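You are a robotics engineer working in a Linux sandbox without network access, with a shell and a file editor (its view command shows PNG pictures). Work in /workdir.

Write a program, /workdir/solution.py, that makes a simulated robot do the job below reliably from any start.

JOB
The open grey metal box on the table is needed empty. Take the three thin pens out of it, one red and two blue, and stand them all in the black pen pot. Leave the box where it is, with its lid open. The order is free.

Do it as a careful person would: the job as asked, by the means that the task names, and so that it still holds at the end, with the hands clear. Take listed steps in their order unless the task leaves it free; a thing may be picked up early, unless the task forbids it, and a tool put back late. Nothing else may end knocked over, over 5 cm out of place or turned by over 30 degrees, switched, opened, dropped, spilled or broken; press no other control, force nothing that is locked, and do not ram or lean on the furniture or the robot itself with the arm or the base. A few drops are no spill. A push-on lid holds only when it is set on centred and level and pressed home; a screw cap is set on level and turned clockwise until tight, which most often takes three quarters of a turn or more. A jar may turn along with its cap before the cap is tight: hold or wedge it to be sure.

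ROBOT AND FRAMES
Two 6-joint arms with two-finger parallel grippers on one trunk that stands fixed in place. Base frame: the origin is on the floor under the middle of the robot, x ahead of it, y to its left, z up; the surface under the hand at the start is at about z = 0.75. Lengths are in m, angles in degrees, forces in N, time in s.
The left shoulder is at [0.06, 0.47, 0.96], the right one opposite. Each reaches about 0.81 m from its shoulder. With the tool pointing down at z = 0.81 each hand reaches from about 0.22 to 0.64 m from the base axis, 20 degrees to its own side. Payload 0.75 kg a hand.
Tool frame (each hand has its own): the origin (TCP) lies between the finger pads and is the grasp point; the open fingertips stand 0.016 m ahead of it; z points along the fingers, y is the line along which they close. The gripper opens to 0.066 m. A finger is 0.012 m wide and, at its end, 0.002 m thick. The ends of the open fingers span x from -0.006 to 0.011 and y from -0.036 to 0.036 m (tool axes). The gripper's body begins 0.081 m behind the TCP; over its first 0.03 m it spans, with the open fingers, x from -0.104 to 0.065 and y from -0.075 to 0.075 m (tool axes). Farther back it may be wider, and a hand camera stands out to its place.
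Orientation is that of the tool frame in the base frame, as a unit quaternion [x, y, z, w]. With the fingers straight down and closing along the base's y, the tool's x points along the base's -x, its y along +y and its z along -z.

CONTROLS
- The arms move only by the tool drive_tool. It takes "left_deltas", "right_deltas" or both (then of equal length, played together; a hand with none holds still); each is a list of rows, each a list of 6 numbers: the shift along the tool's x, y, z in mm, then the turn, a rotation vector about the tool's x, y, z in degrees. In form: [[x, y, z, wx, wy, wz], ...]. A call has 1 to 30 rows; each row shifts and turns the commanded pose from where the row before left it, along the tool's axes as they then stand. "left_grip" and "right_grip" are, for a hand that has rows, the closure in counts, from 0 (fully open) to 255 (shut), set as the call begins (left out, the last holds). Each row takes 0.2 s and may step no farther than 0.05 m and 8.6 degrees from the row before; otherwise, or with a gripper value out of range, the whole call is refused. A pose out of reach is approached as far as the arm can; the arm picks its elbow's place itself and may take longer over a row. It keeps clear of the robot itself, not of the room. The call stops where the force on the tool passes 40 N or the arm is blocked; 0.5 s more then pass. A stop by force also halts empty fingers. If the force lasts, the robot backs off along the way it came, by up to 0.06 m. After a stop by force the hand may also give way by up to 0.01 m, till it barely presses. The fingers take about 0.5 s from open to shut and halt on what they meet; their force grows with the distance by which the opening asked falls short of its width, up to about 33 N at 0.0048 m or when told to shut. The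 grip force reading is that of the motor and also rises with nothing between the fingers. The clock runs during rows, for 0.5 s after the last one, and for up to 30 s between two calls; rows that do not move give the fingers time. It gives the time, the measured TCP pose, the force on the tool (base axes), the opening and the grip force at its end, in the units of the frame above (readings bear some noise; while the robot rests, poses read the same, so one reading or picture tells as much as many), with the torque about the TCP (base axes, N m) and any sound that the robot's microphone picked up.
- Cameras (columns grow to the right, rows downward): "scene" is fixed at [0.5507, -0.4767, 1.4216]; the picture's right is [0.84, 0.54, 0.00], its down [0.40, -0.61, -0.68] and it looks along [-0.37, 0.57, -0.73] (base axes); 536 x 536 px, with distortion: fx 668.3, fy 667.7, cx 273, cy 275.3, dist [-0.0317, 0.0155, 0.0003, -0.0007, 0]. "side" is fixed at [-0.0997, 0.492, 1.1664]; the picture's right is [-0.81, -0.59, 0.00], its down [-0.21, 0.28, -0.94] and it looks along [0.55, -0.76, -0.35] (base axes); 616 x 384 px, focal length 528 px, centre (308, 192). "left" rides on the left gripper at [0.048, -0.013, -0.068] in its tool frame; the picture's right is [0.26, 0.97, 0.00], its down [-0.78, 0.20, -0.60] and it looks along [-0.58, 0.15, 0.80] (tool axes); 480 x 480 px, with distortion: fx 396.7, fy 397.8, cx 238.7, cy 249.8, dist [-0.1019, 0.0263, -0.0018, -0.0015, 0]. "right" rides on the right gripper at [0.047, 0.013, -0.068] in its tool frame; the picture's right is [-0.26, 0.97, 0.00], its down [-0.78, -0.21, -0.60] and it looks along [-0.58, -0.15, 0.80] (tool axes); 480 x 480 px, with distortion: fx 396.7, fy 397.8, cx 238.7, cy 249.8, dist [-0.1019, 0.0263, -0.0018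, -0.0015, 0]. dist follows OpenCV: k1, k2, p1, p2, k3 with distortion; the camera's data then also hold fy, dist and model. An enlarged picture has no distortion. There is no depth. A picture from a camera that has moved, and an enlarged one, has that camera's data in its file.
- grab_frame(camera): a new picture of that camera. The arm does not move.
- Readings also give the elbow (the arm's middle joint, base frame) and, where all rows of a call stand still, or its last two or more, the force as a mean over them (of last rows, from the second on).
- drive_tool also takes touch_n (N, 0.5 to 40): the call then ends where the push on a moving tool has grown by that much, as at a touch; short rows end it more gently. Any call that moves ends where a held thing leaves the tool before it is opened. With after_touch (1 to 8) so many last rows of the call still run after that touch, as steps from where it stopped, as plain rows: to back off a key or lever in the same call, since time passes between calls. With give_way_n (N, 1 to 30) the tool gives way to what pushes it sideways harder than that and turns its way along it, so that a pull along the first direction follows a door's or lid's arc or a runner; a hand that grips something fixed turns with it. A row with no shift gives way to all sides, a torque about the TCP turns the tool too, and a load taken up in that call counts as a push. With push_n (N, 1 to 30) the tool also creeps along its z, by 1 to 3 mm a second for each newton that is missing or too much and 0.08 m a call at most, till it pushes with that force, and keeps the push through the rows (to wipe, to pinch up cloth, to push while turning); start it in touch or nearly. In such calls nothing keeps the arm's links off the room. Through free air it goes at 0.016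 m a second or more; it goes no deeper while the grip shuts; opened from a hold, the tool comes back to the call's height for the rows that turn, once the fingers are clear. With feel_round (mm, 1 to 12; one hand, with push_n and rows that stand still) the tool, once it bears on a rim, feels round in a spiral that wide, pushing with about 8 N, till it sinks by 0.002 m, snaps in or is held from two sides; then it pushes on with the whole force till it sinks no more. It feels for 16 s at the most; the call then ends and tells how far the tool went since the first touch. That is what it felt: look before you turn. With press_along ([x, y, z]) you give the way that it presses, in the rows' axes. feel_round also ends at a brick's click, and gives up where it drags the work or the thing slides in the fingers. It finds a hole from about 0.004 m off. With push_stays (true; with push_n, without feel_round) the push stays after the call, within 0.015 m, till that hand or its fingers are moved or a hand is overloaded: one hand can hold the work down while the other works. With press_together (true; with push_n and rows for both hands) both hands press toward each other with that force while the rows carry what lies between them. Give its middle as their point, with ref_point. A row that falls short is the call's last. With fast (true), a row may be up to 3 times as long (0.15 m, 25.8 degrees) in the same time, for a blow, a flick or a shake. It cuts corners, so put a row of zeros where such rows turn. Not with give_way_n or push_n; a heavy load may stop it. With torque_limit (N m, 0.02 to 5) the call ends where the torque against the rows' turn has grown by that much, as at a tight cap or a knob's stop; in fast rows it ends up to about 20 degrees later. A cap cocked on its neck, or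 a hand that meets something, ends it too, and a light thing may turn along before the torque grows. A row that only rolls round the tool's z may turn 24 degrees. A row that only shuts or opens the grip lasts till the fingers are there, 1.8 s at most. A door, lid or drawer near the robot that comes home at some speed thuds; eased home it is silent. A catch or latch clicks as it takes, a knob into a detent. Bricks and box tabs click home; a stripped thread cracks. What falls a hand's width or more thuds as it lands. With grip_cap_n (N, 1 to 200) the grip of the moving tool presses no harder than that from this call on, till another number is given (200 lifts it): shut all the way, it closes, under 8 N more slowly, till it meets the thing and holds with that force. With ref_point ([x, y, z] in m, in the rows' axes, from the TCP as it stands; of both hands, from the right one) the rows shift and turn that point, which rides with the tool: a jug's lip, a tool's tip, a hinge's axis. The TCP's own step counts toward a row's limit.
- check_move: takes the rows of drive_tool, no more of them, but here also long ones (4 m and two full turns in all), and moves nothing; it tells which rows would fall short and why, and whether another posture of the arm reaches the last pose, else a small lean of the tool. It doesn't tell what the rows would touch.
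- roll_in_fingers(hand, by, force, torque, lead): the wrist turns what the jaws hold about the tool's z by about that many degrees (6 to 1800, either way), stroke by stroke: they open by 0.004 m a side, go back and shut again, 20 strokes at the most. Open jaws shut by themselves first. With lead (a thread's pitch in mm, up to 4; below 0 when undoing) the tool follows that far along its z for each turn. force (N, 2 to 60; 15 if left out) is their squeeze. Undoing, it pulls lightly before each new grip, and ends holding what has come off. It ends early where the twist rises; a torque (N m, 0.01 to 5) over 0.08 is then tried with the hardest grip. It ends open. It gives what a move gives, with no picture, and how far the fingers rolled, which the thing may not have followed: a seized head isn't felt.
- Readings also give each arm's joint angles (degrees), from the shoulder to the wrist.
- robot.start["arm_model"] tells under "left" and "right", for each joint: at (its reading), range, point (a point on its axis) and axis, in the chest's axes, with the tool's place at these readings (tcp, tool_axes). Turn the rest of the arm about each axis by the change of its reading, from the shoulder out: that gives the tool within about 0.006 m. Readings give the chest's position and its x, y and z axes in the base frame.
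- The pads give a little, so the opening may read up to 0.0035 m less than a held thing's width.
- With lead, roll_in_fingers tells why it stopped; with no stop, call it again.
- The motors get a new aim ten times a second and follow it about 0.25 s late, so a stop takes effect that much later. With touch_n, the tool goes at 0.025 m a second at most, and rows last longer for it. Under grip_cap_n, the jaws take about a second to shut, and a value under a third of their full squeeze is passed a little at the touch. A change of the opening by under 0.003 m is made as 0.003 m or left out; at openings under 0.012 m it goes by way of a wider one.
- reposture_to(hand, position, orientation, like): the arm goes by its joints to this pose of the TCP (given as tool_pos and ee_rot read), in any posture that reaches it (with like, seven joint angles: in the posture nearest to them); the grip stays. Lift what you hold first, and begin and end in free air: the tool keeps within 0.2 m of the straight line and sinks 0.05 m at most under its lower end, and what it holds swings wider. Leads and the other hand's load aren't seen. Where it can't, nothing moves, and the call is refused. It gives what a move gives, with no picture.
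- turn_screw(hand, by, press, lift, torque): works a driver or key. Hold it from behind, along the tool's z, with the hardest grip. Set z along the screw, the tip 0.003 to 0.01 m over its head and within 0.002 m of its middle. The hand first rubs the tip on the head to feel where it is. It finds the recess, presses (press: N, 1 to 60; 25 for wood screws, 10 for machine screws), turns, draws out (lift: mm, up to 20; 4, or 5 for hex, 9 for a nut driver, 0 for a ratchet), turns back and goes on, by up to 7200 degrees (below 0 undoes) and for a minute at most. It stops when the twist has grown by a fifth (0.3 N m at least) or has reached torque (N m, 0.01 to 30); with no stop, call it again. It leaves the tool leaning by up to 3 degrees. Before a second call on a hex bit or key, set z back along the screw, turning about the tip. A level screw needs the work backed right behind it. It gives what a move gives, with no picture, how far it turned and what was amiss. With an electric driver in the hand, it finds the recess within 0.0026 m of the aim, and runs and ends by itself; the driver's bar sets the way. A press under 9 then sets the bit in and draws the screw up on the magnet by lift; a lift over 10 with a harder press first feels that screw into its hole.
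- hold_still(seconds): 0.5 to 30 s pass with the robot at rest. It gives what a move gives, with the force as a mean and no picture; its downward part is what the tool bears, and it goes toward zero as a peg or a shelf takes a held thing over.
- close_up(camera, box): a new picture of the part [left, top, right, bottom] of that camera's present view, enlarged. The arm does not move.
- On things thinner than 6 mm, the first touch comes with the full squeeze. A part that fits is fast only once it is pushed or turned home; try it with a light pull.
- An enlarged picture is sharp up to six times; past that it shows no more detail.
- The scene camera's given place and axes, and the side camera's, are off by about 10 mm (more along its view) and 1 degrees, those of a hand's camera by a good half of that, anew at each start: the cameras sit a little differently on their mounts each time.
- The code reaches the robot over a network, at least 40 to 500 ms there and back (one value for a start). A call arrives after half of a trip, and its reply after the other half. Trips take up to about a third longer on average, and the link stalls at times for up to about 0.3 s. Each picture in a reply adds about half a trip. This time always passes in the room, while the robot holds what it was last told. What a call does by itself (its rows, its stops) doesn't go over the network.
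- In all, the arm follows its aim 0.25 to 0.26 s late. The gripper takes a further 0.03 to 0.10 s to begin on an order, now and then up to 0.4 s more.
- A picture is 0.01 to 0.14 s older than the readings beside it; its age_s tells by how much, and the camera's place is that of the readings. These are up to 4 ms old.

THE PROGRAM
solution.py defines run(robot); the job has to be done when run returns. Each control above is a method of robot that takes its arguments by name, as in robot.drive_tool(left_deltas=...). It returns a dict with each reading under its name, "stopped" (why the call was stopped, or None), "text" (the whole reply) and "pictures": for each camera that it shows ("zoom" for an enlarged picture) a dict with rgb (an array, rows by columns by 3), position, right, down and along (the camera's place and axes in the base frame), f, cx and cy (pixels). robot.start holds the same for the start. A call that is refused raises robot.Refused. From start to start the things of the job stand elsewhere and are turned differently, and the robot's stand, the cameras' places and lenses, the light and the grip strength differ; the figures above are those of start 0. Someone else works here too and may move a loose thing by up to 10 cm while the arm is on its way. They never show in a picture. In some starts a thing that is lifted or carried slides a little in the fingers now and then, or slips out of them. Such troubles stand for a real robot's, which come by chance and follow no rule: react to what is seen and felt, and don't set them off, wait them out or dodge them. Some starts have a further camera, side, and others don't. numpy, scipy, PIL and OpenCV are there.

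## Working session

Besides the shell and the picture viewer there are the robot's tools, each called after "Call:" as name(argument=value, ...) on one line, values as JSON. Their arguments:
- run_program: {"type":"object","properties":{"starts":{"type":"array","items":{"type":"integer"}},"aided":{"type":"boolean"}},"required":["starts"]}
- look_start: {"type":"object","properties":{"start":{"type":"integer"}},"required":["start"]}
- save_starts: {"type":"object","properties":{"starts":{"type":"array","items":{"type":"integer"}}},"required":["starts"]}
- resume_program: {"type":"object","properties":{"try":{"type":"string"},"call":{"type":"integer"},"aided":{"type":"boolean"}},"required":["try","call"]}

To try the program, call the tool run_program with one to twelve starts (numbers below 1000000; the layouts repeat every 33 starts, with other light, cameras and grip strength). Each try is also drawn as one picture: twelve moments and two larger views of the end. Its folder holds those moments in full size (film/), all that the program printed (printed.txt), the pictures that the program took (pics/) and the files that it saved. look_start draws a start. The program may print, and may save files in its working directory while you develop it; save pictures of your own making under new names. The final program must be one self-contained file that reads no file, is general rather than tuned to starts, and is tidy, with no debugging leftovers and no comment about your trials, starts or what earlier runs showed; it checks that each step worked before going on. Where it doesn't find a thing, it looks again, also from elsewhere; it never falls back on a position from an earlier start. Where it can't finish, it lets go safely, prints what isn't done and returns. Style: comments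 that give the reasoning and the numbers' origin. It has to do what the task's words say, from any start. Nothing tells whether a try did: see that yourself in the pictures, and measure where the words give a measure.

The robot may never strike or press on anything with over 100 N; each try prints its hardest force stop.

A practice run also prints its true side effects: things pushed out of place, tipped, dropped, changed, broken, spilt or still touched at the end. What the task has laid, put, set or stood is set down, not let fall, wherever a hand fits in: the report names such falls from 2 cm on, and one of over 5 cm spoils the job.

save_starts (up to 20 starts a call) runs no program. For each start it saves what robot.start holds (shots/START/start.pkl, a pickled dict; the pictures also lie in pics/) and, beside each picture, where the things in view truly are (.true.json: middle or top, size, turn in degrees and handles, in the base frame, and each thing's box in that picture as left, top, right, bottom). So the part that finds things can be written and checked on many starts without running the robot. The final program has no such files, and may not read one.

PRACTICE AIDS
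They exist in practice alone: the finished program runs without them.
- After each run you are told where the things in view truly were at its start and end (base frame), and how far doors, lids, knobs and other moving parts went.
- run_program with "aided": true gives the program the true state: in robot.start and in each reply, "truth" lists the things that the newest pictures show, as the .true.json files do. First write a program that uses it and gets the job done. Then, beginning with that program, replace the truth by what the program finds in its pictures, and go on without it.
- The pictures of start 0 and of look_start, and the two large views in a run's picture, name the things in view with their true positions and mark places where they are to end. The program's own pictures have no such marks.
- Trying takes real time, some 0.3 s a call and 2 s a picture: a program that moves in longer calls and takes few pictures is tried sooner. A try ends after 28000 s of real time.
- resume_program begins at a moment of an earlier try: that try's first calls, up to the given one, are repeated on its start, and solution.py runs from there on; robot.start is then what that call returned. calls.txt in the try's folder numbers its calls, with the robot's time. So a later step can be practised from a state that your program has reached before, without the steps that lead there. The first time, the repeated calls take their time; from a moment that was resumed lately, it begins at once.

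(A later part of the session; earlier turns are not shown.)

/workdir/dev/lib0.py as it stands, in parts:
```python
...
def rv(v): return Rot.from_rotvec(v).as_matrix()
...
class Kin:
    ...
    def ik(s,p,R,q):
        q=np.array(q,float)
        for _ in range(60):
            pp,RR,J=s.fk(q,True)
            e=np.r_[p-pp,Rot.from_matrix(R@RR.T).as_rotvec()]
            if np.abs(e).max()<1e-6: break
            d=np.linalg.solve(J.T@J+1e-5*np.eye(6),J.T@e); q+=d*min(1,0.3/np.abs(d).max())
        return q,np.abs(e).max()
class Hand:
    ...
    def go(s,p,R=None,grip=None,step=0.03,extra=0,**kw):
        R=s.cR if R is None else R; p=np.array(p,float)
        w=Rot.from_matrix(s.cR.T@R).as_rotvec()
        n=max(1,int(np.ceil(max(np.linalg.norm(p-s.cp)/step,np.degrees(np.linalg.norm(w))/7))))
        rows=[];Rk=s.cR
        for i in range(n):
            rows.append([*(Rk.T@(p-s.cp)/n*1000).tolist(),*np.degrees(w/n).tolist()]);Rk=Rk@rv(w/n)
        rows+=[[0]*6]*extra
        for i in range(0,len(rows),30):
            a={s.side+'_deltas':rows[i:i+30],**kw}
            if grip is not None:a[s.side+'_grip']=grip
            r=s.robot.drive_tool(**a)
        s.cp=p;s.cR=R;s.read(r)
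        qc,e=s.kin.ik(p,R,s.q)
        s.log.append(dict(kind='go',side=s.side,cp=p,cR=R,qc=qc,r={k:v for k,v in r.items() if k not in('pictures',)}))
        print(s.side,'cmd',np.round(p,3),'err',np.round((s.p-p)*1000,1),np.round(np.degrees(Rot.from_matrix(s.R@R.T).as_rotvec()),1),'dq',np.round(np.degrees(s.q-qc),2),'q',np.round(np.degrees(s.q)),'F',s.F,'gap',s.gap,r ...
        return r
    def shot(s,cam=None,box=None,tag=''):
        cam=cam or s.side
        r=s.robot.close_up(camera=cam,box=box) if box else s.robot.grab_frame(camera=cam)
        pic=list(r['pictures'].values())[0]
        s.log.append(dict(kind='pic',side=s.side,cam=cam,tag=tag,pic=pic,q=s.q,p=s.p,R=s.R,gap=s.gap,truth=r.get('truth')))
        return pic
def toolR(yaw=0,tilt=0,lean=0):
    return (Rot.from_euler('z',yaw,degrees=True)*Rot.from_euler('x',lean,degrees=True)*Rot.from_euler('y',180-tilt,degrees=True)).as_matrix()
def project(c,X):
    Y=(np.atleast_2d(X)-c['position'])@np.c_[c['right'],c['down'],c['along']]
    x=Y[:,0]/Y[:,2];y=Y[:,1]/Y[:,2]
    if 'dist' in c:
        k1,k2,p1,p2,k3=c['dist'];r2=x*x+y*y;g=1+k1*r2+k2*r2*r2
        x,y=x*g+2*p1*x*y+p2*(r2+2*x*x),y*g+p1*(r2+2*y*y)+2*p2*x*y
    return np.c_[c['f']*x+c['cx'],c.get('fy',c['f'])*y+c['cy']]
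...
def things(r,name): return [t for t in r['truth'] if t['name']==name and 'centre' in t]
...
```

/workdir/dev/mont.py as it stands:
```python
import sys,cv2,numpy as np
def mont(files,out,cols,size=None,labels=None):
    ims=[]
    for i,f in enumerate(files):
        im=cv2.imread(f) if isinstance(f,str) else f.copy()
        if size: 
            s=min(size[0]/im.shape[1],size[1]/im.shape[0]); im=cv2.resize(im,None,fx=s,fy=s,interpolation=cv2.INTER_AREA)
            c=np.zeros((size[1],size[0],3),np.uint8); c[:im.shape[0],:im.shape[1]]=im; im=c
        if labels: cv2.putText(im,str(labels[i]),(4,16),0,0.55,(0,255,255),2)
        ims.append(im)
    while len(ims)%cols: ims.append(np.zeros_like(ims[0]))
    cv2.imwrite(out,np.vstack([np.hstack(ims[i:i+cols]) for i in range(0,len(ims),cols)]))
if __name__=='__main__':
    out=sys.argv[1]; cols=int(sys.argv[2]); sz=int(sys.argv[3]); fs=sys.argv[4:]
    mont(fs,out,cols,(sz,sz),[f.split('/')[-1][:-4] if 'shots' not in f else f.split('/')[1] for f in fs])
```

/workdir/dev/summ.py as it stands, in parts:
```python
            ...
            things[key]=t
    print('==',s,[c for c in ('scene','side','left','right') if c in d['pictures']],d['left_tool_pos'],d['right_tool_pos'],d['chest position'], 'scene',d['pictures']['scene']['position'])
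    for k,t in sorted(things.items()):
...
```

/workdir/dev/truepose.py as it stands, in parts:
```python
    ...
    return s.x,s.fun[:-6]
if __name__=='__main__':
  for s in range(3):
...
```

Call:
run_program(starts=[6])

```text
start 6: the program crashed; ended at 0 s after 0 calls; force stops 0; side effects: none; picture: runs/005_start6/film.png
truly, at the start (base frame, m): pen middle [0.496, 0.0, 0.759], turned 0.0 degrees; pen pot top [0.471, -0.235, 0.754], turned 134.0 degrees; pen middle [0.496, 0.05, 0.759], turned 0.0 degrees; pen middle [0.496, 0.1, 0.759], turned 0.0 degrees; cash box hook middle [0.405, 0.139, 0.782], turned to 70.0 degrees (shut 0.0, open 70.0); pen pot middle [0.471, -0.235, 0.799], turned 134.0 degrees; cash box middle [0.498, 0.05, 0.776], turned -90.0 degrees; cash box lid middle [0.626, 0.05, 0.883], turned to 105.0 degrees (shut 0.0, open 105.0)
truly, at the end (base frame, m): pen middle [0.496, 0.0, 0.759], turned 0.0 degrees; pen pot top [0.471, -0.235, 0.754], turned 134.0 degrees; pen middle [0.496, 0.05, 0.759], turned 0.0 degrees; pen middle [0.496, 0.1, 0.759], turned 0.0 degrees; cash box hook middle [0.405, 0.139, 0.782], turned to 70.0 degrees (shut 0.0, open 70.0); pen pot middle [0.471, -0.235, 0.799], turned 134.0 degrees; cash box middle [0.498, 0.05, 0.776], turned -90.0 degrees; cash box lid middle [0.626, 0.05, 0.883], turned to 105.0 degrees (shut 0.0, open 105.0)
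truly, parts that move: cash box hook turns from 0 (shut) to 70 (open) degrees: 70 at the start, 70 to 70 on the way, 70 at the end; cash box lid turns from 0 (shut) to 105 (open) degrees: 105 at the start, 105 to 105 on the way, 105 at the end
Traceback (most recent call last):
  File "solution.py", line 83, in run
    box=np.array(things(robot.start,'cash box')[0]['centre']);pot=np.array(things(robot.start,'pen pot')[0]['centre'])
                 ~~~~~~^^^^^^^^^^^^^^^^^^^^^^^^
  File "solution.py", line 73, in things
    def things(r,name): return [t for t in r['truth'] if t['name']==name and 'centre' in t]
                                           ~^^^^^^^^^
KeyError: 'truth'
```

Call:
run_program(starts=[6], aided=true)

```text
start 6: the program ran to its end; ended at 23 s after 18 calls; force stops 0; side effects: none; picture: runs/006_start6/film.png
truly, at the start (base frame, m): pen middle [0.496, 0.0, 0.759], turned 0.0 degrees; pen pot top [0.471, -0.235, 0.754], turned 134.0 degrees; pen middle [0.496, 0.05, 0.759], turned 0.0 degrees; pen middle [0.496, 0.1, 0.759], turned 0.0 degrees; cash box hook middle [0.405, 0.139, 0.782], turned to 70.0 degrees (shut 0.0, open 70.0); pen pot middle [0.471, -0.235, 0.799], turned 134.0 degrees; cash box middle [0.498, 0.05, 0.776], turned -90.0 degrees; cash box lid middle [0.626, 0.05, 0.883], turned to 105.0 degrees (shut 0.0, open 105.0)
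truly, at the end (base frame, m): pen middle [0.496, 0.0, 0.759], turned 0.0 degrees; pen pot top [0.471, -0.235, 0.754], turned 134.0 degrees; pen middle [0.496, 0.05, 0.759], turned 0.0 degrees; pen middle [0.496, 0.1, 0.759], turned 0.0 degrees; pen pot middle [0.471, -0.235, 0.799], turned 134.0 degrees; cash box hook middle [0.405, 0.139, 0.782], turned to 70.0 degrees (shut 0.0, open 70.0); cash box middle [0.498, 0.05, 0.776], turned -90.0 degrees; cash box lid middle [0.626, 0.05, 0.883], turned to 105.0 degrees (shut 0.0, open 105.0); small flat parcel middle [0.626, -0.445, 0.761], turned -108.0 degrees; long flat parcel middle [0.686, -0.457, 0.814], turned -54.0 degrees; red basket middle [0.71, -0.51, 0.81], turned -90.0 degrees; big parcel middle [0.77, -0.457, 0.786], turned -90.0 degrees
truly, parts that move: cash box hook turns from 0 (shut) to 70 (open) degrees: 70 at the start, 70 to 70 on the way, 70 at the end; cash box lid turns from 0 (shut) to 105 (open) degrees: 105 at the start, 105 to 105 on the way, 105 at the end
left cmd [0.33 0.12 1.  ] err [ 0.5 -1.9 -6.6] [ 0.9  0.8 -0.1] dq [ 0.06  1.41 -0.68  0.07  0.54  0.02] q [52. 18. 78.  0. 85. 52.] F [ 11.6 -16.    3.5] gap 0.0301 
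right cmd [ 0.3  -0.3   1.05] err [ 2.2  1.5 -2.9] [-0.2  0.6  0.1] dq [-0.2   0.92 -0.37  0.28  0.11 -0.36] q [ 35. -11. 105.   0.  87.  35.] F [10.5  9.1  4.7] gap 0.066 
right cmd [ 0.28 -0.2   1.05] err [-0.8 -3.2  2.2] [ 0.5 -0.5 -0.5] dq [-0.22 -1.02  0.7  -0.07 -0.42  0.32] q [ 51.  -3.  95.  -0.  87. -39.] F [ -8.  -10.2  -7.7] gap 0.066 
right cmd [ 0.31 -0.17  1.  ] err [ 0.5 -0.1  6.9] [ 0.1 -1.1  0.2] dq [-0.07 -0.96 -0.46 -0.71 -0.04  0.4 ] q [  25.   -4.  132.   86.   58. -123.] F [-0.2  2.9  5.6] gap 0.066 
left cmd [0.33 0.12 1.  ] err [ 1.1 -0.8 -7.4] [0.7 0.4 0.6] dq [ 0.05  1.11 -0.18 -0.17  0.04  0.7 ] q [ 52.  18.  79.  -0.  84. -37.] F [ 6.9 -8.5 -1.1] gap 0.0301 
left cmd [0.33 0.12 1.  ] err [-0.1 -1.4 -7.2] [0.7 0.7 0.2] dq [ 0.05  1.11 -0.18  0.13  0.14  0.1 ] q [ 52.  18.  79.   0.  84. -38.] F [ 3.9 -5.9 -1.8] gap 0.0 
right cmd [ 0.28 -0.3   1.05] err [-3.  -1.9  1.8] [ 0.6 -0.6  0.6] dq [ 0.02 -1.26  0.84  0.07 -0.42 -0.54] q [ 38. -16. 109.   0.  87.  37.] F [-9.3 -6.3 -7.2] gap 0.066 
left cmd [0.428 0.05  0.95 ] err [-16.2  10.8   9.8] [ -2.   -1.9 -14.1] dq [  1.29  -1.58  -0.    -1.99   1.08 -13.39] q [ 46.  58.  15.   9. 117.  35.] F [-8.4  7.8 -0.5] gap 0.066 
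right cmd [ 0.431 -0.235  0.97 ] err [-3.9 -0.6  3.6] [ 0.3  0.  -0.1] dq [ 0.06 -0.93  0.73  0.18  0.06  0.1 ] q [32. 16. 85.  0. 79. 32.] F [-13.9  -7.2  -2.7] gap 0.066
```

```bash
cd /workdir; ls runs/006_start6/pics/*.png | tr '\n' ' '; python3 dev/mont.py pics/m.png 3 480 $(ls runs/006_start6/pics/*.png | tail -9)
```

```text
runs/006_start6/pics/000_left.png runs/006_start6/pics/000_right.png runs/006_start6/pics/000_scene.png runs/006_start6/pics/000_side.png runs/006_start6/pics/003_zoom.png runs/006_start6/pics/004_zoom.png runs/006_start6/pics/005_zoom.png runs/006_start6/pics/009_right.png runs/006_start6/pics/012_right.png runs/006_start6/pics/014_right.png runs/006_start6/pics/018_left.png runs/006_start6/pics/019_zoom.png runs/006_start6/pics/022_right.png 
```

View /workdir/pics/m.png

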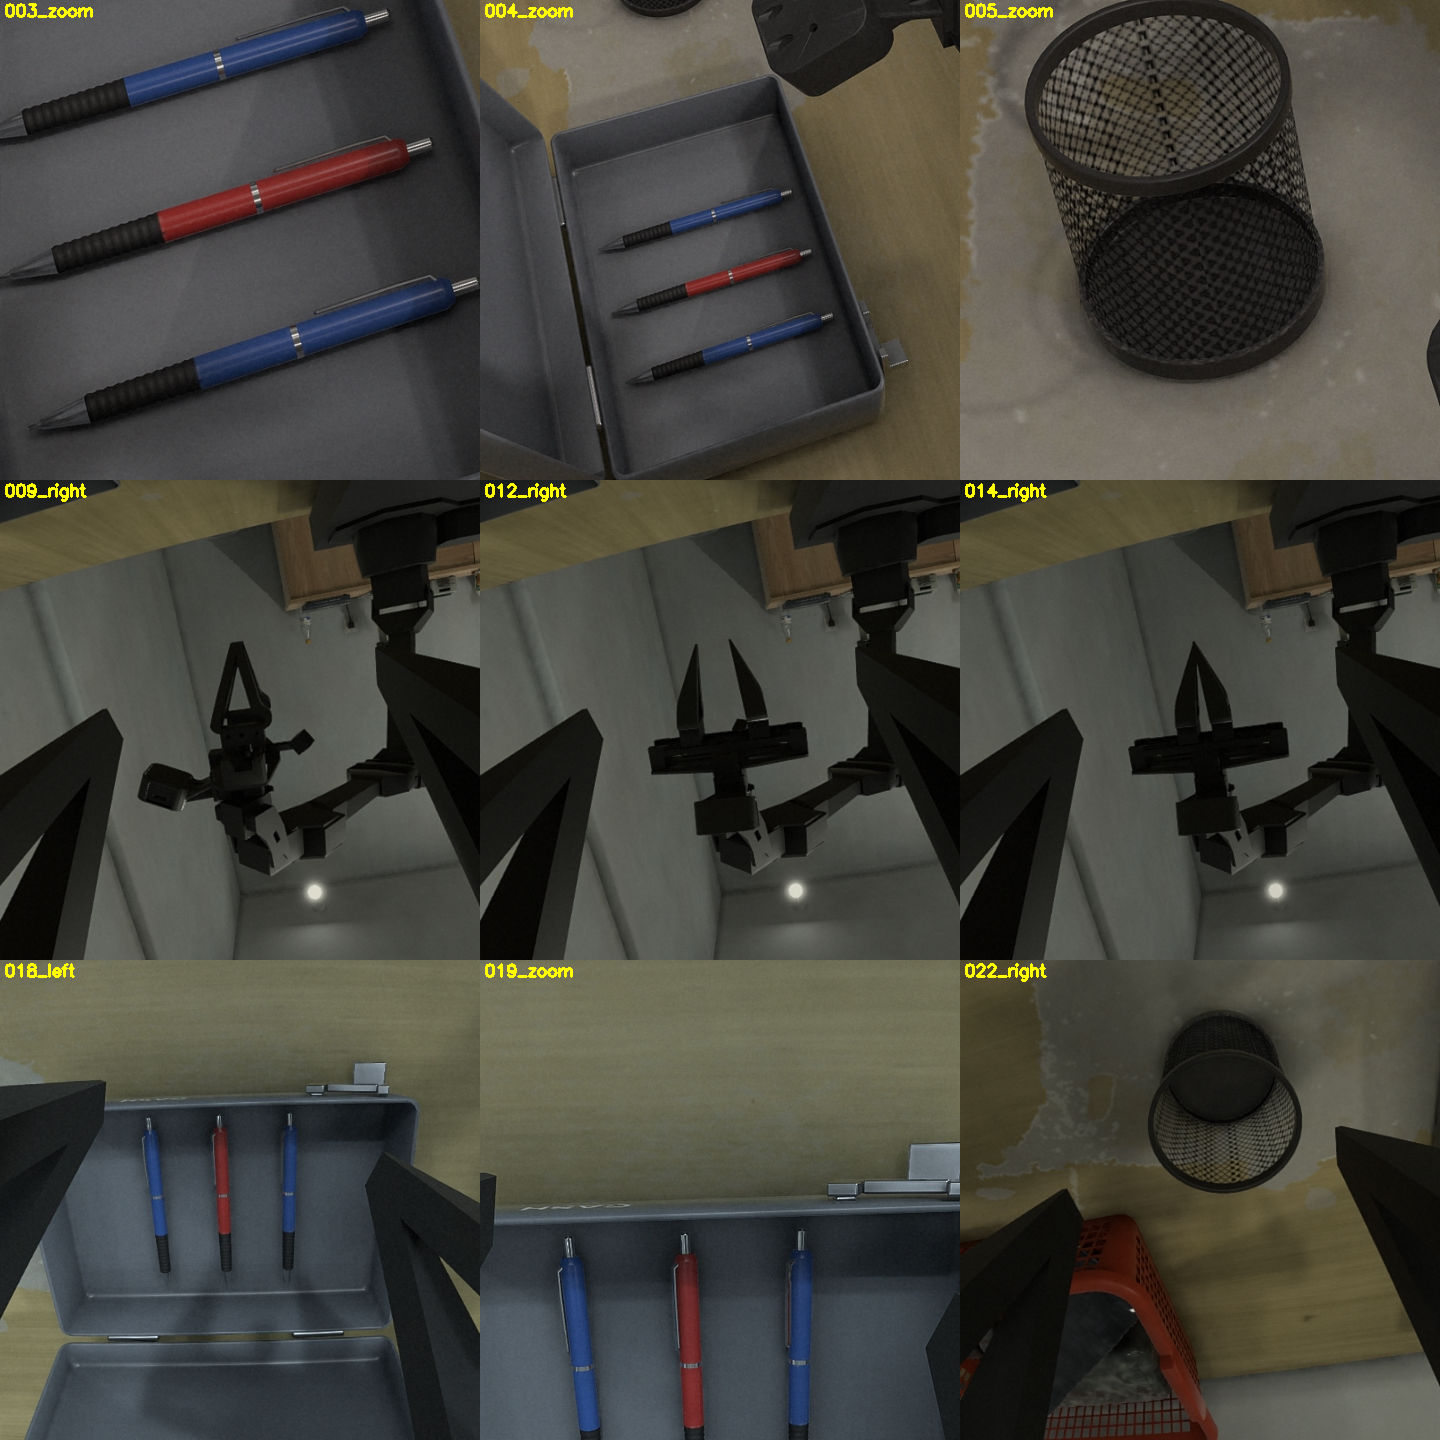

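```bash
cd /workdir; cat > dev/rect.py <<'E'
import sys;sys.path.insert(0,'dev')
from lib0 import *
def rect(pic,o,u,v,ur,vr,s=3,gain=1.0,grid=10):
    U,V=np.meshgrid(np.arange(ur[0],ur[1],1/s),np.arange(vr[0],vr[1],1/s))
    X=o+(U.reshape(-1,1)*u+V.reshape(-1,1)*v)/1000
    m=project(pic,X).reshape(*U.shape,2).astype(np.float32)
    im=cv2.remap(np.clip(pic['rgb'][...,::-1]*gain,0,255).astype(np.uint8),m[...,0],m[...,1],cv2.INTER_CUBIC)
    o_=im.copy()
    for a in range(ur[0],ur[1],grid):
        cv2.line(o_,(int((a-ur[0])*s),0),(int((a-ur[0])*s),9999),(0,255,255) if a%50==0 else (255,255,0),1)
        if a%20==0:cv2.putText(im,str(a),(int((a-ur[0])*s),12),0,0.4,(0,255,255));cv2.putText(o_,str(a),(int((a-ur[0])*s),12),0,0.4,(0,255,255))
    for a in range(vr[0],vr[1],grid):
        cv2.line(o_,(0,int((a-vr[0])*s)),(9999,int((a-vr[0])*s)),(0,255,255) if a%50==0 else (255,255,0),1)
        if a%20==0:cv2.putText(im,str(a),(0,int((a-vr[0])*s)),0,0.4,(0,255,255));cv2.putText(o_,str(a),(0,int((a-vr[0])*s)),0,0.4,(0,255,255))
    return cv2.addWeighted(im,0.75,o_,0.25,0)
if __name__=='__main__':
    log=pickle.load(open('runs/006_start6/log.pkl','rb'));out=[]
    for i,l in enumerate(log):
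        if l['kind']=='go': r=l['r']
        if l['kind']=='pic' and l['cam']=='right' and len(out)<2:
            R=Rot.from_quat(r['left_ee_rot']).as_matrix();p=np.array(r['left_tool_pos'])
            out.append(rect(l['pic'],p,R[:,len(out)],R[:,2],(-130,100),(-230,40),gain=2.5))
    cv2.imwrite('pics/m.png',np.hstack(out))
E
python3 dev/rect.py
```

```text
(no output)
```

View /workdir/pics/m.png

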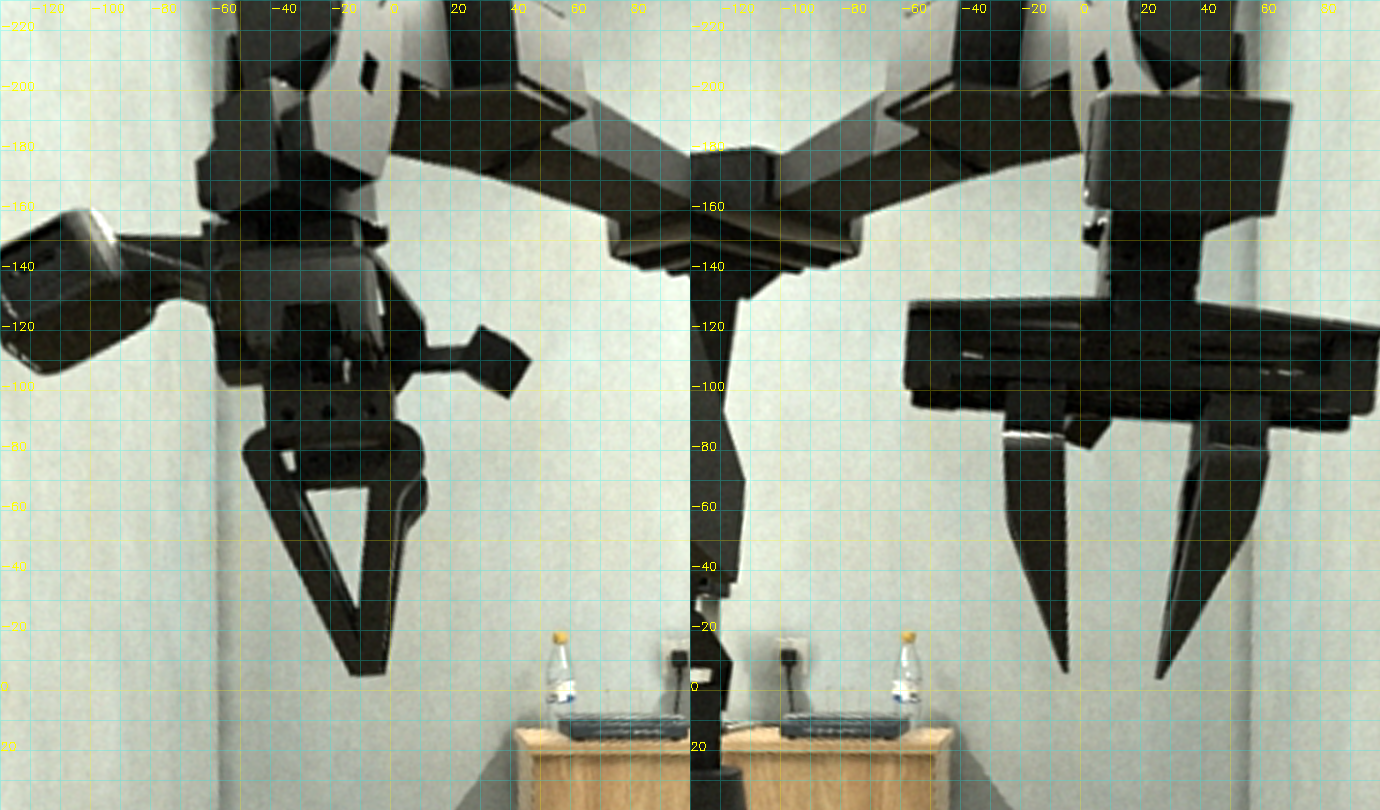

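```bash
cd /workdir; cat > dev/colors.py <<'E'
import json,pickle,numpy as np,cv2
rows=[]
for s in range(40):
    d=pickle.load(open(f'shots/{s}/start.pkl','rb'))
    for cam in ('scene','side','left','right'):
        th=json.load(open(f'shots/{s}/pics/000_{cam}.true.json'))['things']
        im=cv2.GaussianBlur(d['pictures'][cam]['rgb'].astype(np.float32),(0,0),0.7);R,G,B=im.transpose(2,0,1)
        bl=(B-R)/(B+R+20);rd=(R-G)/(R+G+20)
        for t in th:
            if t['name']=='pen' and 'box' in t:
                a,b,c,e=np.clip(t['box'],0,None)
                if max(c-a,e-b)<40: continue
                sl=np.s_[b:e,a:c]
                if bl[sl].size==0: continue
                rows.append((s,cam,np.percentile(bl[sl],97),np.percentile(rd[sl],97),np.median(bl[sl]),np.median(rd[sl]),np.median(G[sl])))
        rows.append((s,cam+'all',np.percentile(bl,97),np.percentile(rd,90),0,0,np.median(G)))
for cam in ('scene','side','left','right'):
    A=np.array([r[2:] for r in rows if r[1]==cam]); 
    blue=A[(A[:,0]>A[:,1])];red=A[A[:,1]>A[:,0]]
    P=lambda x:np.round(np.percentile(x,[0,5,25,50,75,95,100]),2)
    print(cam,'blue',P(blue[:,0]),'red',P(red[:,1]),'G',P(A[:,4]))
    A=np.array([r[2:] for r in rows if r[1]==cam+'all']); print('   bg blue',P(A[:,0]),'bg red',P(A[:,1]))
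E
python3 dev/colors.py; for s in 0 5 9; do python3 - <<E
import pickle,numpy as np
from scipy.spatial.transform import Rotation as Rot
d=pickle.load(open('shots/$s/start.pkl','rb'))
for h in('left','right'):
    c=d['pictures'][h];R=Rot.from_quat(d[h+'_ee_rot']).as_matrix()
    print(h,np.round(R.T@(c['position']-d[h+'_tool_pos']),4),np.round(R.T@c['along'],3),np.round(R.T@c['right'],3),c['f'],c['cx'],c['cy'],c['dist'],c['rgb'].shape)
print(d['pictures']['scene']['f'],d['pictures']['scene']['rgb'].shape,d['pictures']['side']['position'],d['pictures']['side']['f'])
E
done
```

```text
scene blue [0.25 0.26 0.3  0.32 0.36 0.4  0.43] red [0.24 0.27 0.3  0.32 0.38 0.42 0.42] G [ 45.72  54.89  64.39  74.98  84.13  99.43 120.65]
   bg blue [-0.02  0.    0.02  0.05  0.06  0.08  0.09] bg red [0.01 0.02 0.03 0.04 0.05 0.07 0.08]
side blue [0.15 0.21 0.31 0.35 0.39 0.42 0.45] red [0.32 0.33 0.39 0.41 0.43 0.46 0.47] G [33.14 45.27 55.01 60.59 65.84 75.61 86.34]
   bg blue [-0.01 -0.    0.02  0.04  0.06  0.09  0.1 ] bg red [0.01 0.01 0.03 0.04 0.05 0.06 0.08]
left blue [0.03 0.23 0.37 0.39 0.41 0.45 0.49] red [0.02 0.15 0.42 0.43 0.45 0.45 0.46] G [23.93 34.32 50.1  57.49 64.76 77.12 86.59]
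   bg blue [0.01 0.02 0.04 0.05 0.07 0.1  0.14] bg red [-0.01  0.    0.03  0.04  0.05  0.06  0.07]
right blue [0.05 0.08 0.37 0.39 0.41 0.42 0.44] red [0.05 0.17 0.4  0.43 0.45 0.46 0.46] G [24.44 33.8  43.59 50.07 57.11 67.78 85.39]
   bg blue [-0.01  0.01  0.02  0.04  0.06  0.08  0.1 ] bg red [0.   0.01 0.04 0.05 0.06 0.21 0.35]
left [ 0.048  -0.0124 -0.0673] [-0.577  0.154  0.802] [ 0.254  0.967 -0.002] 396.7 238.7 249.8 [-0.1019  0.0263 -0.0018 -0.0015  0.    ] (480, 480, 3)
right [ 0.0479  0.013  -0.0673] [-0.576 -0.153  0.803] [-0.258  0.966 -0.001] 396.7 238.7 249.8 [-0.1019  0.0263 -0.0018 -0.0015  0.    ] (480, 480, 3)
668.3 (536, 536, 3) [-0.0997  0.492   1.1664] 527.5
left [ 0.0483 -0.0124 -0.067 ] [-0.577  0.153  0.803] [0.257 0.967 0.001] 396.7 238.7 249.8 [-0.1019  0.0263 -0.0018 -0.0015  0.    ] (480, 480, 3)
right [ 0.048   0.013  -0.0672] [-0.577 -0.153  0.802] [-0.255  0.967  0.001] 396.7 238.7 249.8 [-0.1019  0.0263 -0.0018 -0.0015  0.    ] (480, 480, 3)
639.5 (536, 536, 3) [0.5179 0.7975 1.0882] 527.5
left [ 0.048  -0.0123 -0.067 ] [-0.577  0.152  0.803] [0.255 0.967 0.001] 396.7 238.7 249.8 [-0.1019  0.0263 -0.0018 -0.0015  0.    ] (480, 480, 3)
right [ 0.0477  0.0133 -0.0676] [-0.576 -0.153  0.803] [-0.256  0.967  0.001] 396.7 238.7 249.8 [-0.1019  0.0263 -0.0018 -0.0015  0.    ] (480, 480, 3)
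704.0 (536, 536, 3) [0.5823 0.9125 1.1187] 527.5
```

```bash
cd /workdir; python3 - <<'E'
import pickle,numpy as np,cv2,sys
sys.path.insert(0,'dev')
from lib0 import *
out=[]
for s,h in((9,'left'),(3,'right'),(13,'right')):
    d=pickle.load(open(f'shots/{s}/start.pkl','rb'));c=d['pictures'][h];R=Rot.from_quat(d[h+'_ee_rot']).as_matrix();p=np.array(d[h+'_tool_pos'])
    im=(255*(c['rgb'][...,::-1]/255.)**0.55).astype(np.uint8).copy()
    for sg in(1,-1):
        for X in([0.0085,0.035*sg,0.016],[-0.0035,0.033*sg,0.016],[0.0085,0.033*sg,0.016]):
            u=project(c,p+R@X)[0];cv2.circle(im,tuple(int(x) for x in u),1,(0,0,255),-1)
    out.append(im)
cv2.imwrite('pics/m.png',np.hstack(out))
E
```

```text
(no output)
```

View /workdir/pics/m.png

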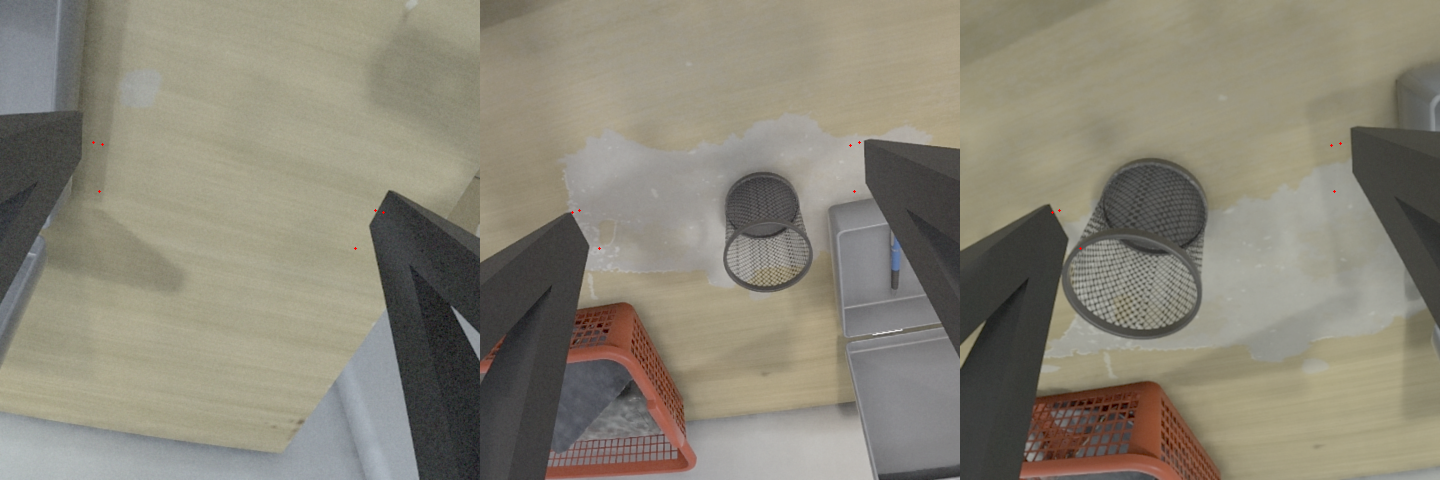

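```bash
cd /workdir; cat > dev/fingerfit.py <<'E'
import pickle,numpy as np,cv2,sys,itertools
sys.path.insert(0,'dev')
from lib0 import *
from scipy.ndimage import map_coordinates
from scipy.optimize import least_squares
def tool_cam(c,p,R):
    c=dict(c);M=R.T@np.c_[c['right'],c['down'],c['along']];c['M']=Rot.from_matrix(M).as_matrix();c['o']=R.T@(c['position']-p);return c
def pj(c,X,v):
    M=rv(v[3:])@c['M'];d=dict(c,position=c['o']+v[:3],right=M[:,0],down=M[:,1],along=M[:,2]);return project(d,X)
def model(m,g):
    xa,ya,za,xb,yb,zb,dxa,dya,dxb,dyb=m;P=[];Q=[];C=[]
    for sg in(1,-1):
        A=np.array([xa,sg*(g+ya),za]);B=np.array([xb,sg*(g+yb),zb]);da=np.array([dxa,sg*dya,-1]);db=np.array([dxb,sg*dyb,-1])
        for t in np.linspace(0.002,0.03,12): P.append(A+t*da);Q.append(A+(t+.001)*da);C.append(-sg)
        for t in np.linspace(0.002,0.04,14): P.append(B+t*db);Q.append(B+(t+.001)*db);C.append(sg)
        for t in np.linspace(0.15,0.85,8): P.append(A+t*(B-A));Q.append(A+(t+.1)*(B-A));C.append(sg)
    return np.array(P),np.array(Q),np.array(C)
def normals(c,m,g,v):
    P,Q,C=model(m,g);u=pj(c,P,v);t=pj(c,Q,v)-u;t/=np.linalg.norm(t,axis=1)[:,None]
    return u,np.c_[-t[:,1],t[:,0]]*C[:,None]
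def samp(I,u): return map_coordinates(I,[u[...,1],u[...,0]],order=1,cval=np.nan)
def coarse(c,m,g):
    I=np.log(cv2.GaussianBlur(c['rgb'].astype(np.float32).mean(2),(0,0),1.5)+5);best=(-9,None)
    _,n=normals(c,m,g,np.zeros(6));P=model(m,g)[0]
    G=np.array(list(itertools.product(np.arange(-14,15,1.)/1e3,np.arange(-14,15,1.)/1e3,np.arange(-14,15,2.)/1e3)))
    u=pj(c,(P[None]-G[:,None]).reshape(-1,3),np.zeros(6)).reshape(len(G),-1,2)
    s=np.nan_to_num(np.clip(samp(I,u+4*n)-samp(I,u-4*n),-0.5,0.7),nan=0.1).mean(1)
    return np.r_[G[s.argmax()],0,0,0],s.max()
def edges(c,m,g,v,w):
    I=cv2.GaussianBlur(c['rgb'].astype(np.float32).mean(2),(0,0),0.8);u,n=normals(c,m,g,v);t=np.arange(-w,w+.01,.25)
    S=samp(I,u[:,None]+t[None,:,None]*n[:,None]);D=np.gradient(S,axis=1)*4;ok=np.isfinite(D).all(1);D=np.nan_to_num(D)
    k=np.clip(D.argmax(1),1,len(t)-2);i=np.arange(len(k));ok&=(D[i,k]>4)
    W=np.clip(D-0.6*D[i,k][:,None],0,None)*(np.abs(t[None]-t[k][:,None])<2.5)
    tt=(W*t).sum(1)/(W.sum(1)+1e-9)
    return u+tt[:,None]*n,n,ok
def resid(c,m,g,v,E):
    e,n,ok=E;return (((pj(c,model(m,g)[0],v)-e)*n).sum(1))[ok]
if __name__=='__main__':
    m=np.array([0.0085,0.003,0.014,-0.0035,0.001,0.014,0.27,0.33,-0.27,0.08]);cams=[]
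    for s in range(40):
        d=pickle.load(open(f'shots/{s}/start.pkl','rb'))
        for h in('left','right'):
            cams.append(tool_cam(d['pictures'][h],np.array(d[h+'_tool_pos']),Rot.from_quat(d[h+'_ee_rot']).as_matrix()))
    g=0.033;V=[coarse(c,m,g)[0] for c in cams];pr=np.r_[[1/0.004]*3,[1/0.008]*3]*0.3
    from scipy.sparse import lil_matrix
    for w in(12,8,4,3):
        E=[edges(c,m,g,v,w) for c,v in zip(cams,V)]
        def f(x):
            return np.concatenate([np.r_[resid(c,x[:10],g,x[10+6*i:16+6*i],E[i]),x[10+6*i:16+6*i]*pr] for i,c in enumerate(cams)])
        x0=np.r_[m,np.concatenate(V)];S=lil_matrix((len(f(x0)),len(x0)),dtype=int);S[:,:10]=1;k=0
        for i in range(len(cams)): n=E[i][2].sum()+6;S[k:k+n,10+6*i:16+6*i]=1;k+=n
        s=least_squares(f,x0,jac_sparsity=S,loss='soft_l1',f_scale=0.5,x_scale='jac',max_nfev=40);m=s.x[:10];V=list(s.x[10:].reshape(-1,6))
        print(w,np.round(m,4),np.median(np.abs(s.fun)),np.round(np.mean(V,0),4),np.round(np.std(V,0),4))
    print(np.round(np.array(V)[:12]*[1e3,1e3,1e3,57,57,57],1)); print(np.abs(np.array(V)).max(0), np.mean(V[::2],0),np.mean(V[1::2],0))
    print([round(float(np.median(np.abs(resid(c,m,g,v,e)))),2) for c,v,e in zip(cams,V,E)])
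    pickle.dump((m,V),open('dev/mounts.pkl','wb'))
E
time python3 dev/fingerfit.py
```

```text
12 [ 9.300e-03 -1.000e-04  1.650e-02 -6.000e-04 -6.000e-04  1.470e-02
  2.096e-01  4.274e-01 -3.500e-01  9.700e-02] 0.10616048215127394 [-0.0005  0.0001  0.0005 -0.0025 -0.0002 -0.0015] [0.0046 0.0032 0.0057 0.0068 0.005  0.0078]
8 [ 9.500e-03 -3.000e-04  1.600e-02 -3.000e-04 -7.000e-04  1.510e-02
  2.008e-01  4.388e-01 -3.630e-01  1.009e-01] 0.0820430693745815 [-0.0006  0.0001  0.0004 -0.0023 -0.0001 -0.0013] [0.0046 0.0032 0.0058 0.0075 0.0055 0.0081]
4 [ 0.013  -0.0033  0.0084  0.0041 -0.0037  0.0075  0.1991  0.4441 -0.3649
  0.1022] 0.07843437873011089 [-0.0005  0.0001  0.0003 -0.0023 -0.0002 -0.0012] [0.0042 0.0031 0.0052 0.0072 0.0056 0.0078]
3 [ 0.0156 -0.0053  0.0031  0.0073 -0.0057  0.0023  0.1986  0.4443 -0.3636
  0.1014] 0.07588932613336319 [-0.0003  0.0001  0.0002 -0.0023 -0.0002 -0.0012] [0.0039 0.0033 0.0049 0.0069 0.0056 0.0075]
[[  6.2   1.8  -4.5  -0.7   0.2   0.1]
 [  0.1  -0.2   0.8   0.3   0.    0. ]
 [  0.8   3.   -2.5  -0.5   0.3  -0.9]
 [  0.7  -4.3  -0.8   0.2  -0.    0.2]
 [  2.8   1.8  -5.7  -0.5   0.5  -0.3]
 [ 11.4   0.6  -5.7   0.2   0.1   0. ]
 [ -1.2   4.9   1.3  -0.7   0.1  -0.9]
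 [ -2.6  -3.8   5.3  -0.5   0.2  -0.1]
 [-10.6   7.7  10.   -0.3   0.1   0.3]
 [  0.6   1.6   2.4   0.5   0.3   0.1]
 [  4.1   4.2   4.   -0.2   0.5  -0.7]
 [ -0.1  -2.5   0.2   0.1   0.2   0.3]]
[0.01142948 0.00774826 0.01323514 0.01946062 0.01742442 0.01943325] [-0.00077311  0.00195618 -0.00031817 -0.0051006   0.00011604 -0.00595742] [ 0.00021123 -0.00179387  0.00077873  0.00057518 -0.00047541  0.0036562 ]
[0.04, 0.05, 0.06, 0.08, 0.05, 0.09, 0.08, 0.05, 0.05, 0.08, 0.07, 0.09, 0.07, 0.09, 0.06, 0.09, 0.07, 0.09, 0.09, 0.11, 0.06, 0.06, 0.05, 0.08, 0.08, 0.11, 0.07, 0.09, 0.1, 0.07, 0.07, 0.06, 0.05, 0.08, 0.06, 0.06, 0.08, 0.09, 0.06, 0.13, 0.06, 0.11, 0.08, 0.08, 0.08, 0.08, 0.05, 0.05, 0.05, 0.06, 0.09, 0.08, 0.14, 0.09, 0.06, 0.09, 0.05, 0.07, 0.06, 0.1, 0.06, 0.06, 0.08, 0.07, 0.04, 0.07, 0.08, 0.06, 0.06, 0.06, 0.06, 0.05, 0.07, 0.06, 0.06, 0.08, 0.08, 0.07, 0.06, 0.08]
real	1m9.799s
user	1m15.043s
sys	0m1.058s
```

```bash
cd /workdir; sed -i "s/^        print(s.side,'cmd'/        say(s.side,'cmd'/" dev/lib0.py; cat >> dev/lib0.py <<'E'
def say(*a):
    with open('say.txt','a') as f: print(*a,file=f)
E
cat > dev/e3.py <<'E'
def run(robot):
    log=[dict(kind='start',r=robot.start)];L=Hand(robot,'left',log);Rr=Hand(robot,'right',log)
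    box=np.array(things(robot.start,'cash box')[0]['centre'])
    try:
        for H,O in((L,Rr),(Rr,L)):
            sg=1 if O.side=='left' else -1
            O.go([0.3,0.36*sg,1.03],toolR())
            if H is L:
                for g in(80,160,0):
                    O.go(O.cp,grip=g,extra=3);O.shot(tag='gap')
            else:
                for g in(80,160,0):
                    O.go(O.cp,grip=g,extra=3);O.shot(tag='gap')
            for dy,dist,yaw,tilt,lean in [(0,0.2,0,5,0),(0,0.2,0,30,0),(0,0.13,0,30,0),(0,0.07,0,30,0),(0,0.13,0,30,0),(0.04,0.15,0,30,0),(-0.04,0.15,0,30,0),(0,0.17,0,25,15),(0,0.17,0,25,-15),(0,0.2,30,20,0),(0,0.2,-30,20,0),(0,0.2,0,5,0)]:
                R=toolR(yaw,tilt,lean);p=np.array([box[0]-0.02-(0.03 if tilt<10 else 0),box[1]+dy,0.77])-dist*R[:,2]
                q,e=H.kin.ik(p,R,H.q)
                if e>1e-4 or q[2]<np.radians(42): continue
                r=H.go(p,R,grip=0)
                if r['stopped']: H.cp,H.cR=H.p,H.R
                H.shot(tag='box')
    finally:
        pickle.dump(log,open('log.pkl','wb'))
E
cat dev/lib0.py dev/e3.py > solution.py
```

```text
(no output)
```

Call:
run_program(starts=[4,25,28,37], aided=true)

```text
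start 4: the program ran to its end; ended at 51 s after 46 calls; force stops 0; side effects: none; picture: runs/007_start4/film.png
truly, at the start (base frame, m): pen middle [0.45, -0.043, 0.759], turned 0.0 degrees; pen pot top [0.35, -0.262, 0.754], turned -89.0 degrees; pen middle [0.45, 0.007, 0.759], turned 0.0 degrees; pen middle [0.45, 0.057, 0.759], turned 0.0 degrees; pen pot middle [0.35, -0.262, 0.799], turned -89.0 degrees; cash box hook middle [0.359, 0.096, 0.782], turned to 70.0 degrees (shut 0.0, open 70.0); cash box lid middle [0.58, 0.007, 0.883], turned to 105.0 degrees (shut 0.0, open 105.0); cash box middle [0.452, 0.007, 0.776], turned -90.0 degrees; small flat parcel middle [0.626, -0.345, 0.761], turned -108.0 degrees; long flat parcel middle [0.686, -0.357, 0.814], turned -54.0 degrees; red basket middle [0.71, -0.41, 0.81], turned -90.0 degrees
truly, at the end (base frame, m): pen middle [0.45, -0.043, 0.759], turned 0.0 degrees; pen pot top [0.35, -0.262, 0.754], turned -89.0 degrees; pen middle [0.45, 0.007, 0.759], turned 0.0 degrees; pen middle [0.45, 0.057, 0.759], turned 0.0 degrees; cash box middle [0.452, 0.007, 0.776], turned -90.0 degrees; cash box hook middle [0.359, 0.096, 0.782], turned to 70.0 degrees (shut 0.0, open 70.0); cash box lid middle [0.58, 0.007, 0.883], turned to 105.0 degrees (shut 0.0, open 105.0); pen pot middle [0.35, -0.262, 0.799], turned -89.0 degrees
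truly, parts that move: cash box hook turns from 0 (shut) to 70 (open) degrees: 70 at the start, 70 to 70 on the way, 70 at the end; cash box lid turns from 0 (shut) to 105 (open) degrees: 105 at the start, 105 to 105 on the way, 105 at the end

start 25: the program ran to its end; ended at 54 s after 46 calls; force stops 0; side effects: none; picture: runs/007_start25/film.png
truly, at the start (base frame, m): pen middle [0.45, -0.033, 0.759], turned 0.0 degrees; pen pot top [0.402, -0.183, 0.754], turned 88.0 degrees; pen middle [0.45, 0.017, 0.759], turned 0.0 degrees; pen middle [0.45, 0.067, 0.759], turned 0.0 degrees; pen pot middle [0.402, -0.183, 0.799], turned 88.0 degrees; cash box hook middle [0.359, 0.106, 0.782], turned to 70.0 degrees (shut 0.0, open 70.0); cash box lid middle [0.58, 0.017, 0.883], turned to 105.0 degrees (shut 0.0, open 105.0); cash box middle [0.452, 0.017, 0.776], turned -90.0 degrees; small flat parcel middle [0.626, -0.345, 0.761], turned -108.0 degrees; long flat parcel middle [0.686, -0.357, 0.814], turned -54.0 degrees; red basket middle [0.71, -0.41, 0.81], turned -90.0 degrees
truly, at the end (base frame, m): pen middle [0.45, -0.033, 0.759], turned 0.0 degrees; pen pot top [0.402, -0.183, 0.754], turned 88.0 degrees; pen middle [0.45, 0.017, 0.759], turned 0.0 degrees; pen middle [0.45, 0.067, 0.759], turned 0.0 degrees; cash box hook middle [0.359, 0.106, 0.782], turned to 70.0 degrees (shut 0.0, open 70.0); cash box middle [0.452, 0.017, 0.776], turned -90.0 degrees; cash box lid middle [0.58, 0.017, 0.883], turned to 105.0 degrees (shut 0.0, open 105.0); pen pot middle [0.402, -0.183, 0.799], turned 88.0 degrees
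truly, parts that move: cash box hook turns from 0 (shut) to 70 (open) degrees: 70 at the start, 70 to 70 on the way, 70 at the end; cash box lid turns from 0 (shut) to 105 (open) degrees: 105 at the start, 105 to 105 on the way, 105 at the end

start 28: the program ran to its end; ended at 63 s after 52 calls; force stops 0; side effects: none; picture: runs/007_start28/film.png
truly, at the start (base frame, m): pen middle [0.417, 0.0, 0.759], turned 0.0 degrees; pen pot top [0.364, -0.178, 0.754], turned -18.0 degrees; pen middle [0.417, 0.05, 0.759], turned 0.0 degrees; pen middle [0.417, 0.1, 0.759], turned 0.0 degrees; cash box hook middle [0.326, 0.139, 0.782], turned to 70.0 degrees (shut 0.0, open 70.0); cash box lid middle [0.547, 0.05, 0.883], turned to 105.0 degrees (shut 0.0, open 105.0); pen pot middle [0.364, -0.178, 0.799], turned -18.0 degrees; cash box middle [0.419, 0.05, 0.776], turned -90.0 degrees
truly, at the end (base frame, m): pen middle [0.417, 0.0, 0.759], turned 0.0 degrees; pen pot top [0.364, -0.178, 0.754], turned -18.0 degrees; pen middle [0.417, 0.05, 0.759], turned 0.0 degrees; pen middle [0.417, 0.1, 0.759], turned 0.0 degrees; cash box middle [0.419, 0.05, 0.776], turned -90.0 degrees; cash box hook middle [0.326, 0.139, 0.782], turned to 70.0 degrees (shut 0.0, open 70.0); cash box lid middle [0.547, 0.05, 0.883], turned to 105.0 degrees (shut 0.0, open 105.0); pen pot middle [0.364, -0.178, 0.799], turned -18.0 degrees
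truly, parts that move: cash box hook turns from 0 (shut) to 70 (open) degrees: 70 at the start, 70 to 70 on the way, 70 at the end; cash box lid turns from 0 (shut) to 105 (open) degrees: 105 at the start, 105 to 105 on the way, 105 at the end

start 37: the program ran to its end; ended at 41 s after 46 calls; force stops 0; side effects: none; picture: runs/007_start37/film.png
truly, at the start (base frame, m): pen middle [0.45, -0.043, 0.759], turned 0.0 degrees; pen pot top [0.35, -0.262, 0.754], turned -89.0 degrees; pen middle [0.45, 0.007, 0.759], turned 0.0 degrees; pen middle [0.45, 0.057, 0.759], turned 0.0 degrees; cash box hook middle [0.359, 0.096, 0.782], turned to 70.0 degrees (shut 0.0, open 70.0); pen pot middle [0.35, -0.262, 0.799], turned -89.0 degrees; cash box middle [0.452, 0.007, 0.776], turned -90.0 degrees; cash box lid middle [0.58, 0.007, 0.883], turned to 105.0 degrees (shut 0.0, open 105.0); small flat parcel middle [0.626, -0.345, 0.761], turned -108.0 degrees; long flat parcel middle [0.686, -0.357, 0.814], turned -54.0 degrees; red basket middle [0.71, -0.41, 0.81], turned -90.0 degrees; thin stick parcel middle [0.693, -0.472, 0.766], turned -18.0 degrees; big parcel middle [0.77, -0.357, 0.786], turned -90.0 degrees; square parcel middle [0.648, -0.531, 0.77], turned -95.0 degrees
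truly, at the end (base frame, m): pen middle [0.45, -0.043, 0.759], turned 0.0 degrees; pen pot top [0.35, -0.262, 0.754], turned -89.0 degrees; pen middle [0.45, 0.007, 0.759], turned 0.0 degrees; pen middle [0.45, 0.057, 0.759], turned 0.0 degrees; cash box middle [0.452, 0.007, 0.776], turned -90.0 degrees; cash box hook middle [0.359, 0.096, 0.782], turned to 70.0 degrees (shut 0.0, open 70.0); cash box lid middle [0.58, 0.007, 0.883], turned to 105.0 degrees (shut 0.0, open 105.0); pen pot middle [0.35, -0.262, 0.799], turned -89.0 degrees; small flat parcel middle [0.626, -0.345, 0.761], turned -108.0 degrees
truly, parts that move: cash box hook turns from 0 (shut) to 70 (open) degrees: 70 at the start, 70 to 70 on the way, 70 at the end; cash box lid turns from 0 (shut) to 105 (open) degrees: 105 at the start, 105 to 105 on the way, 105 at the end
```

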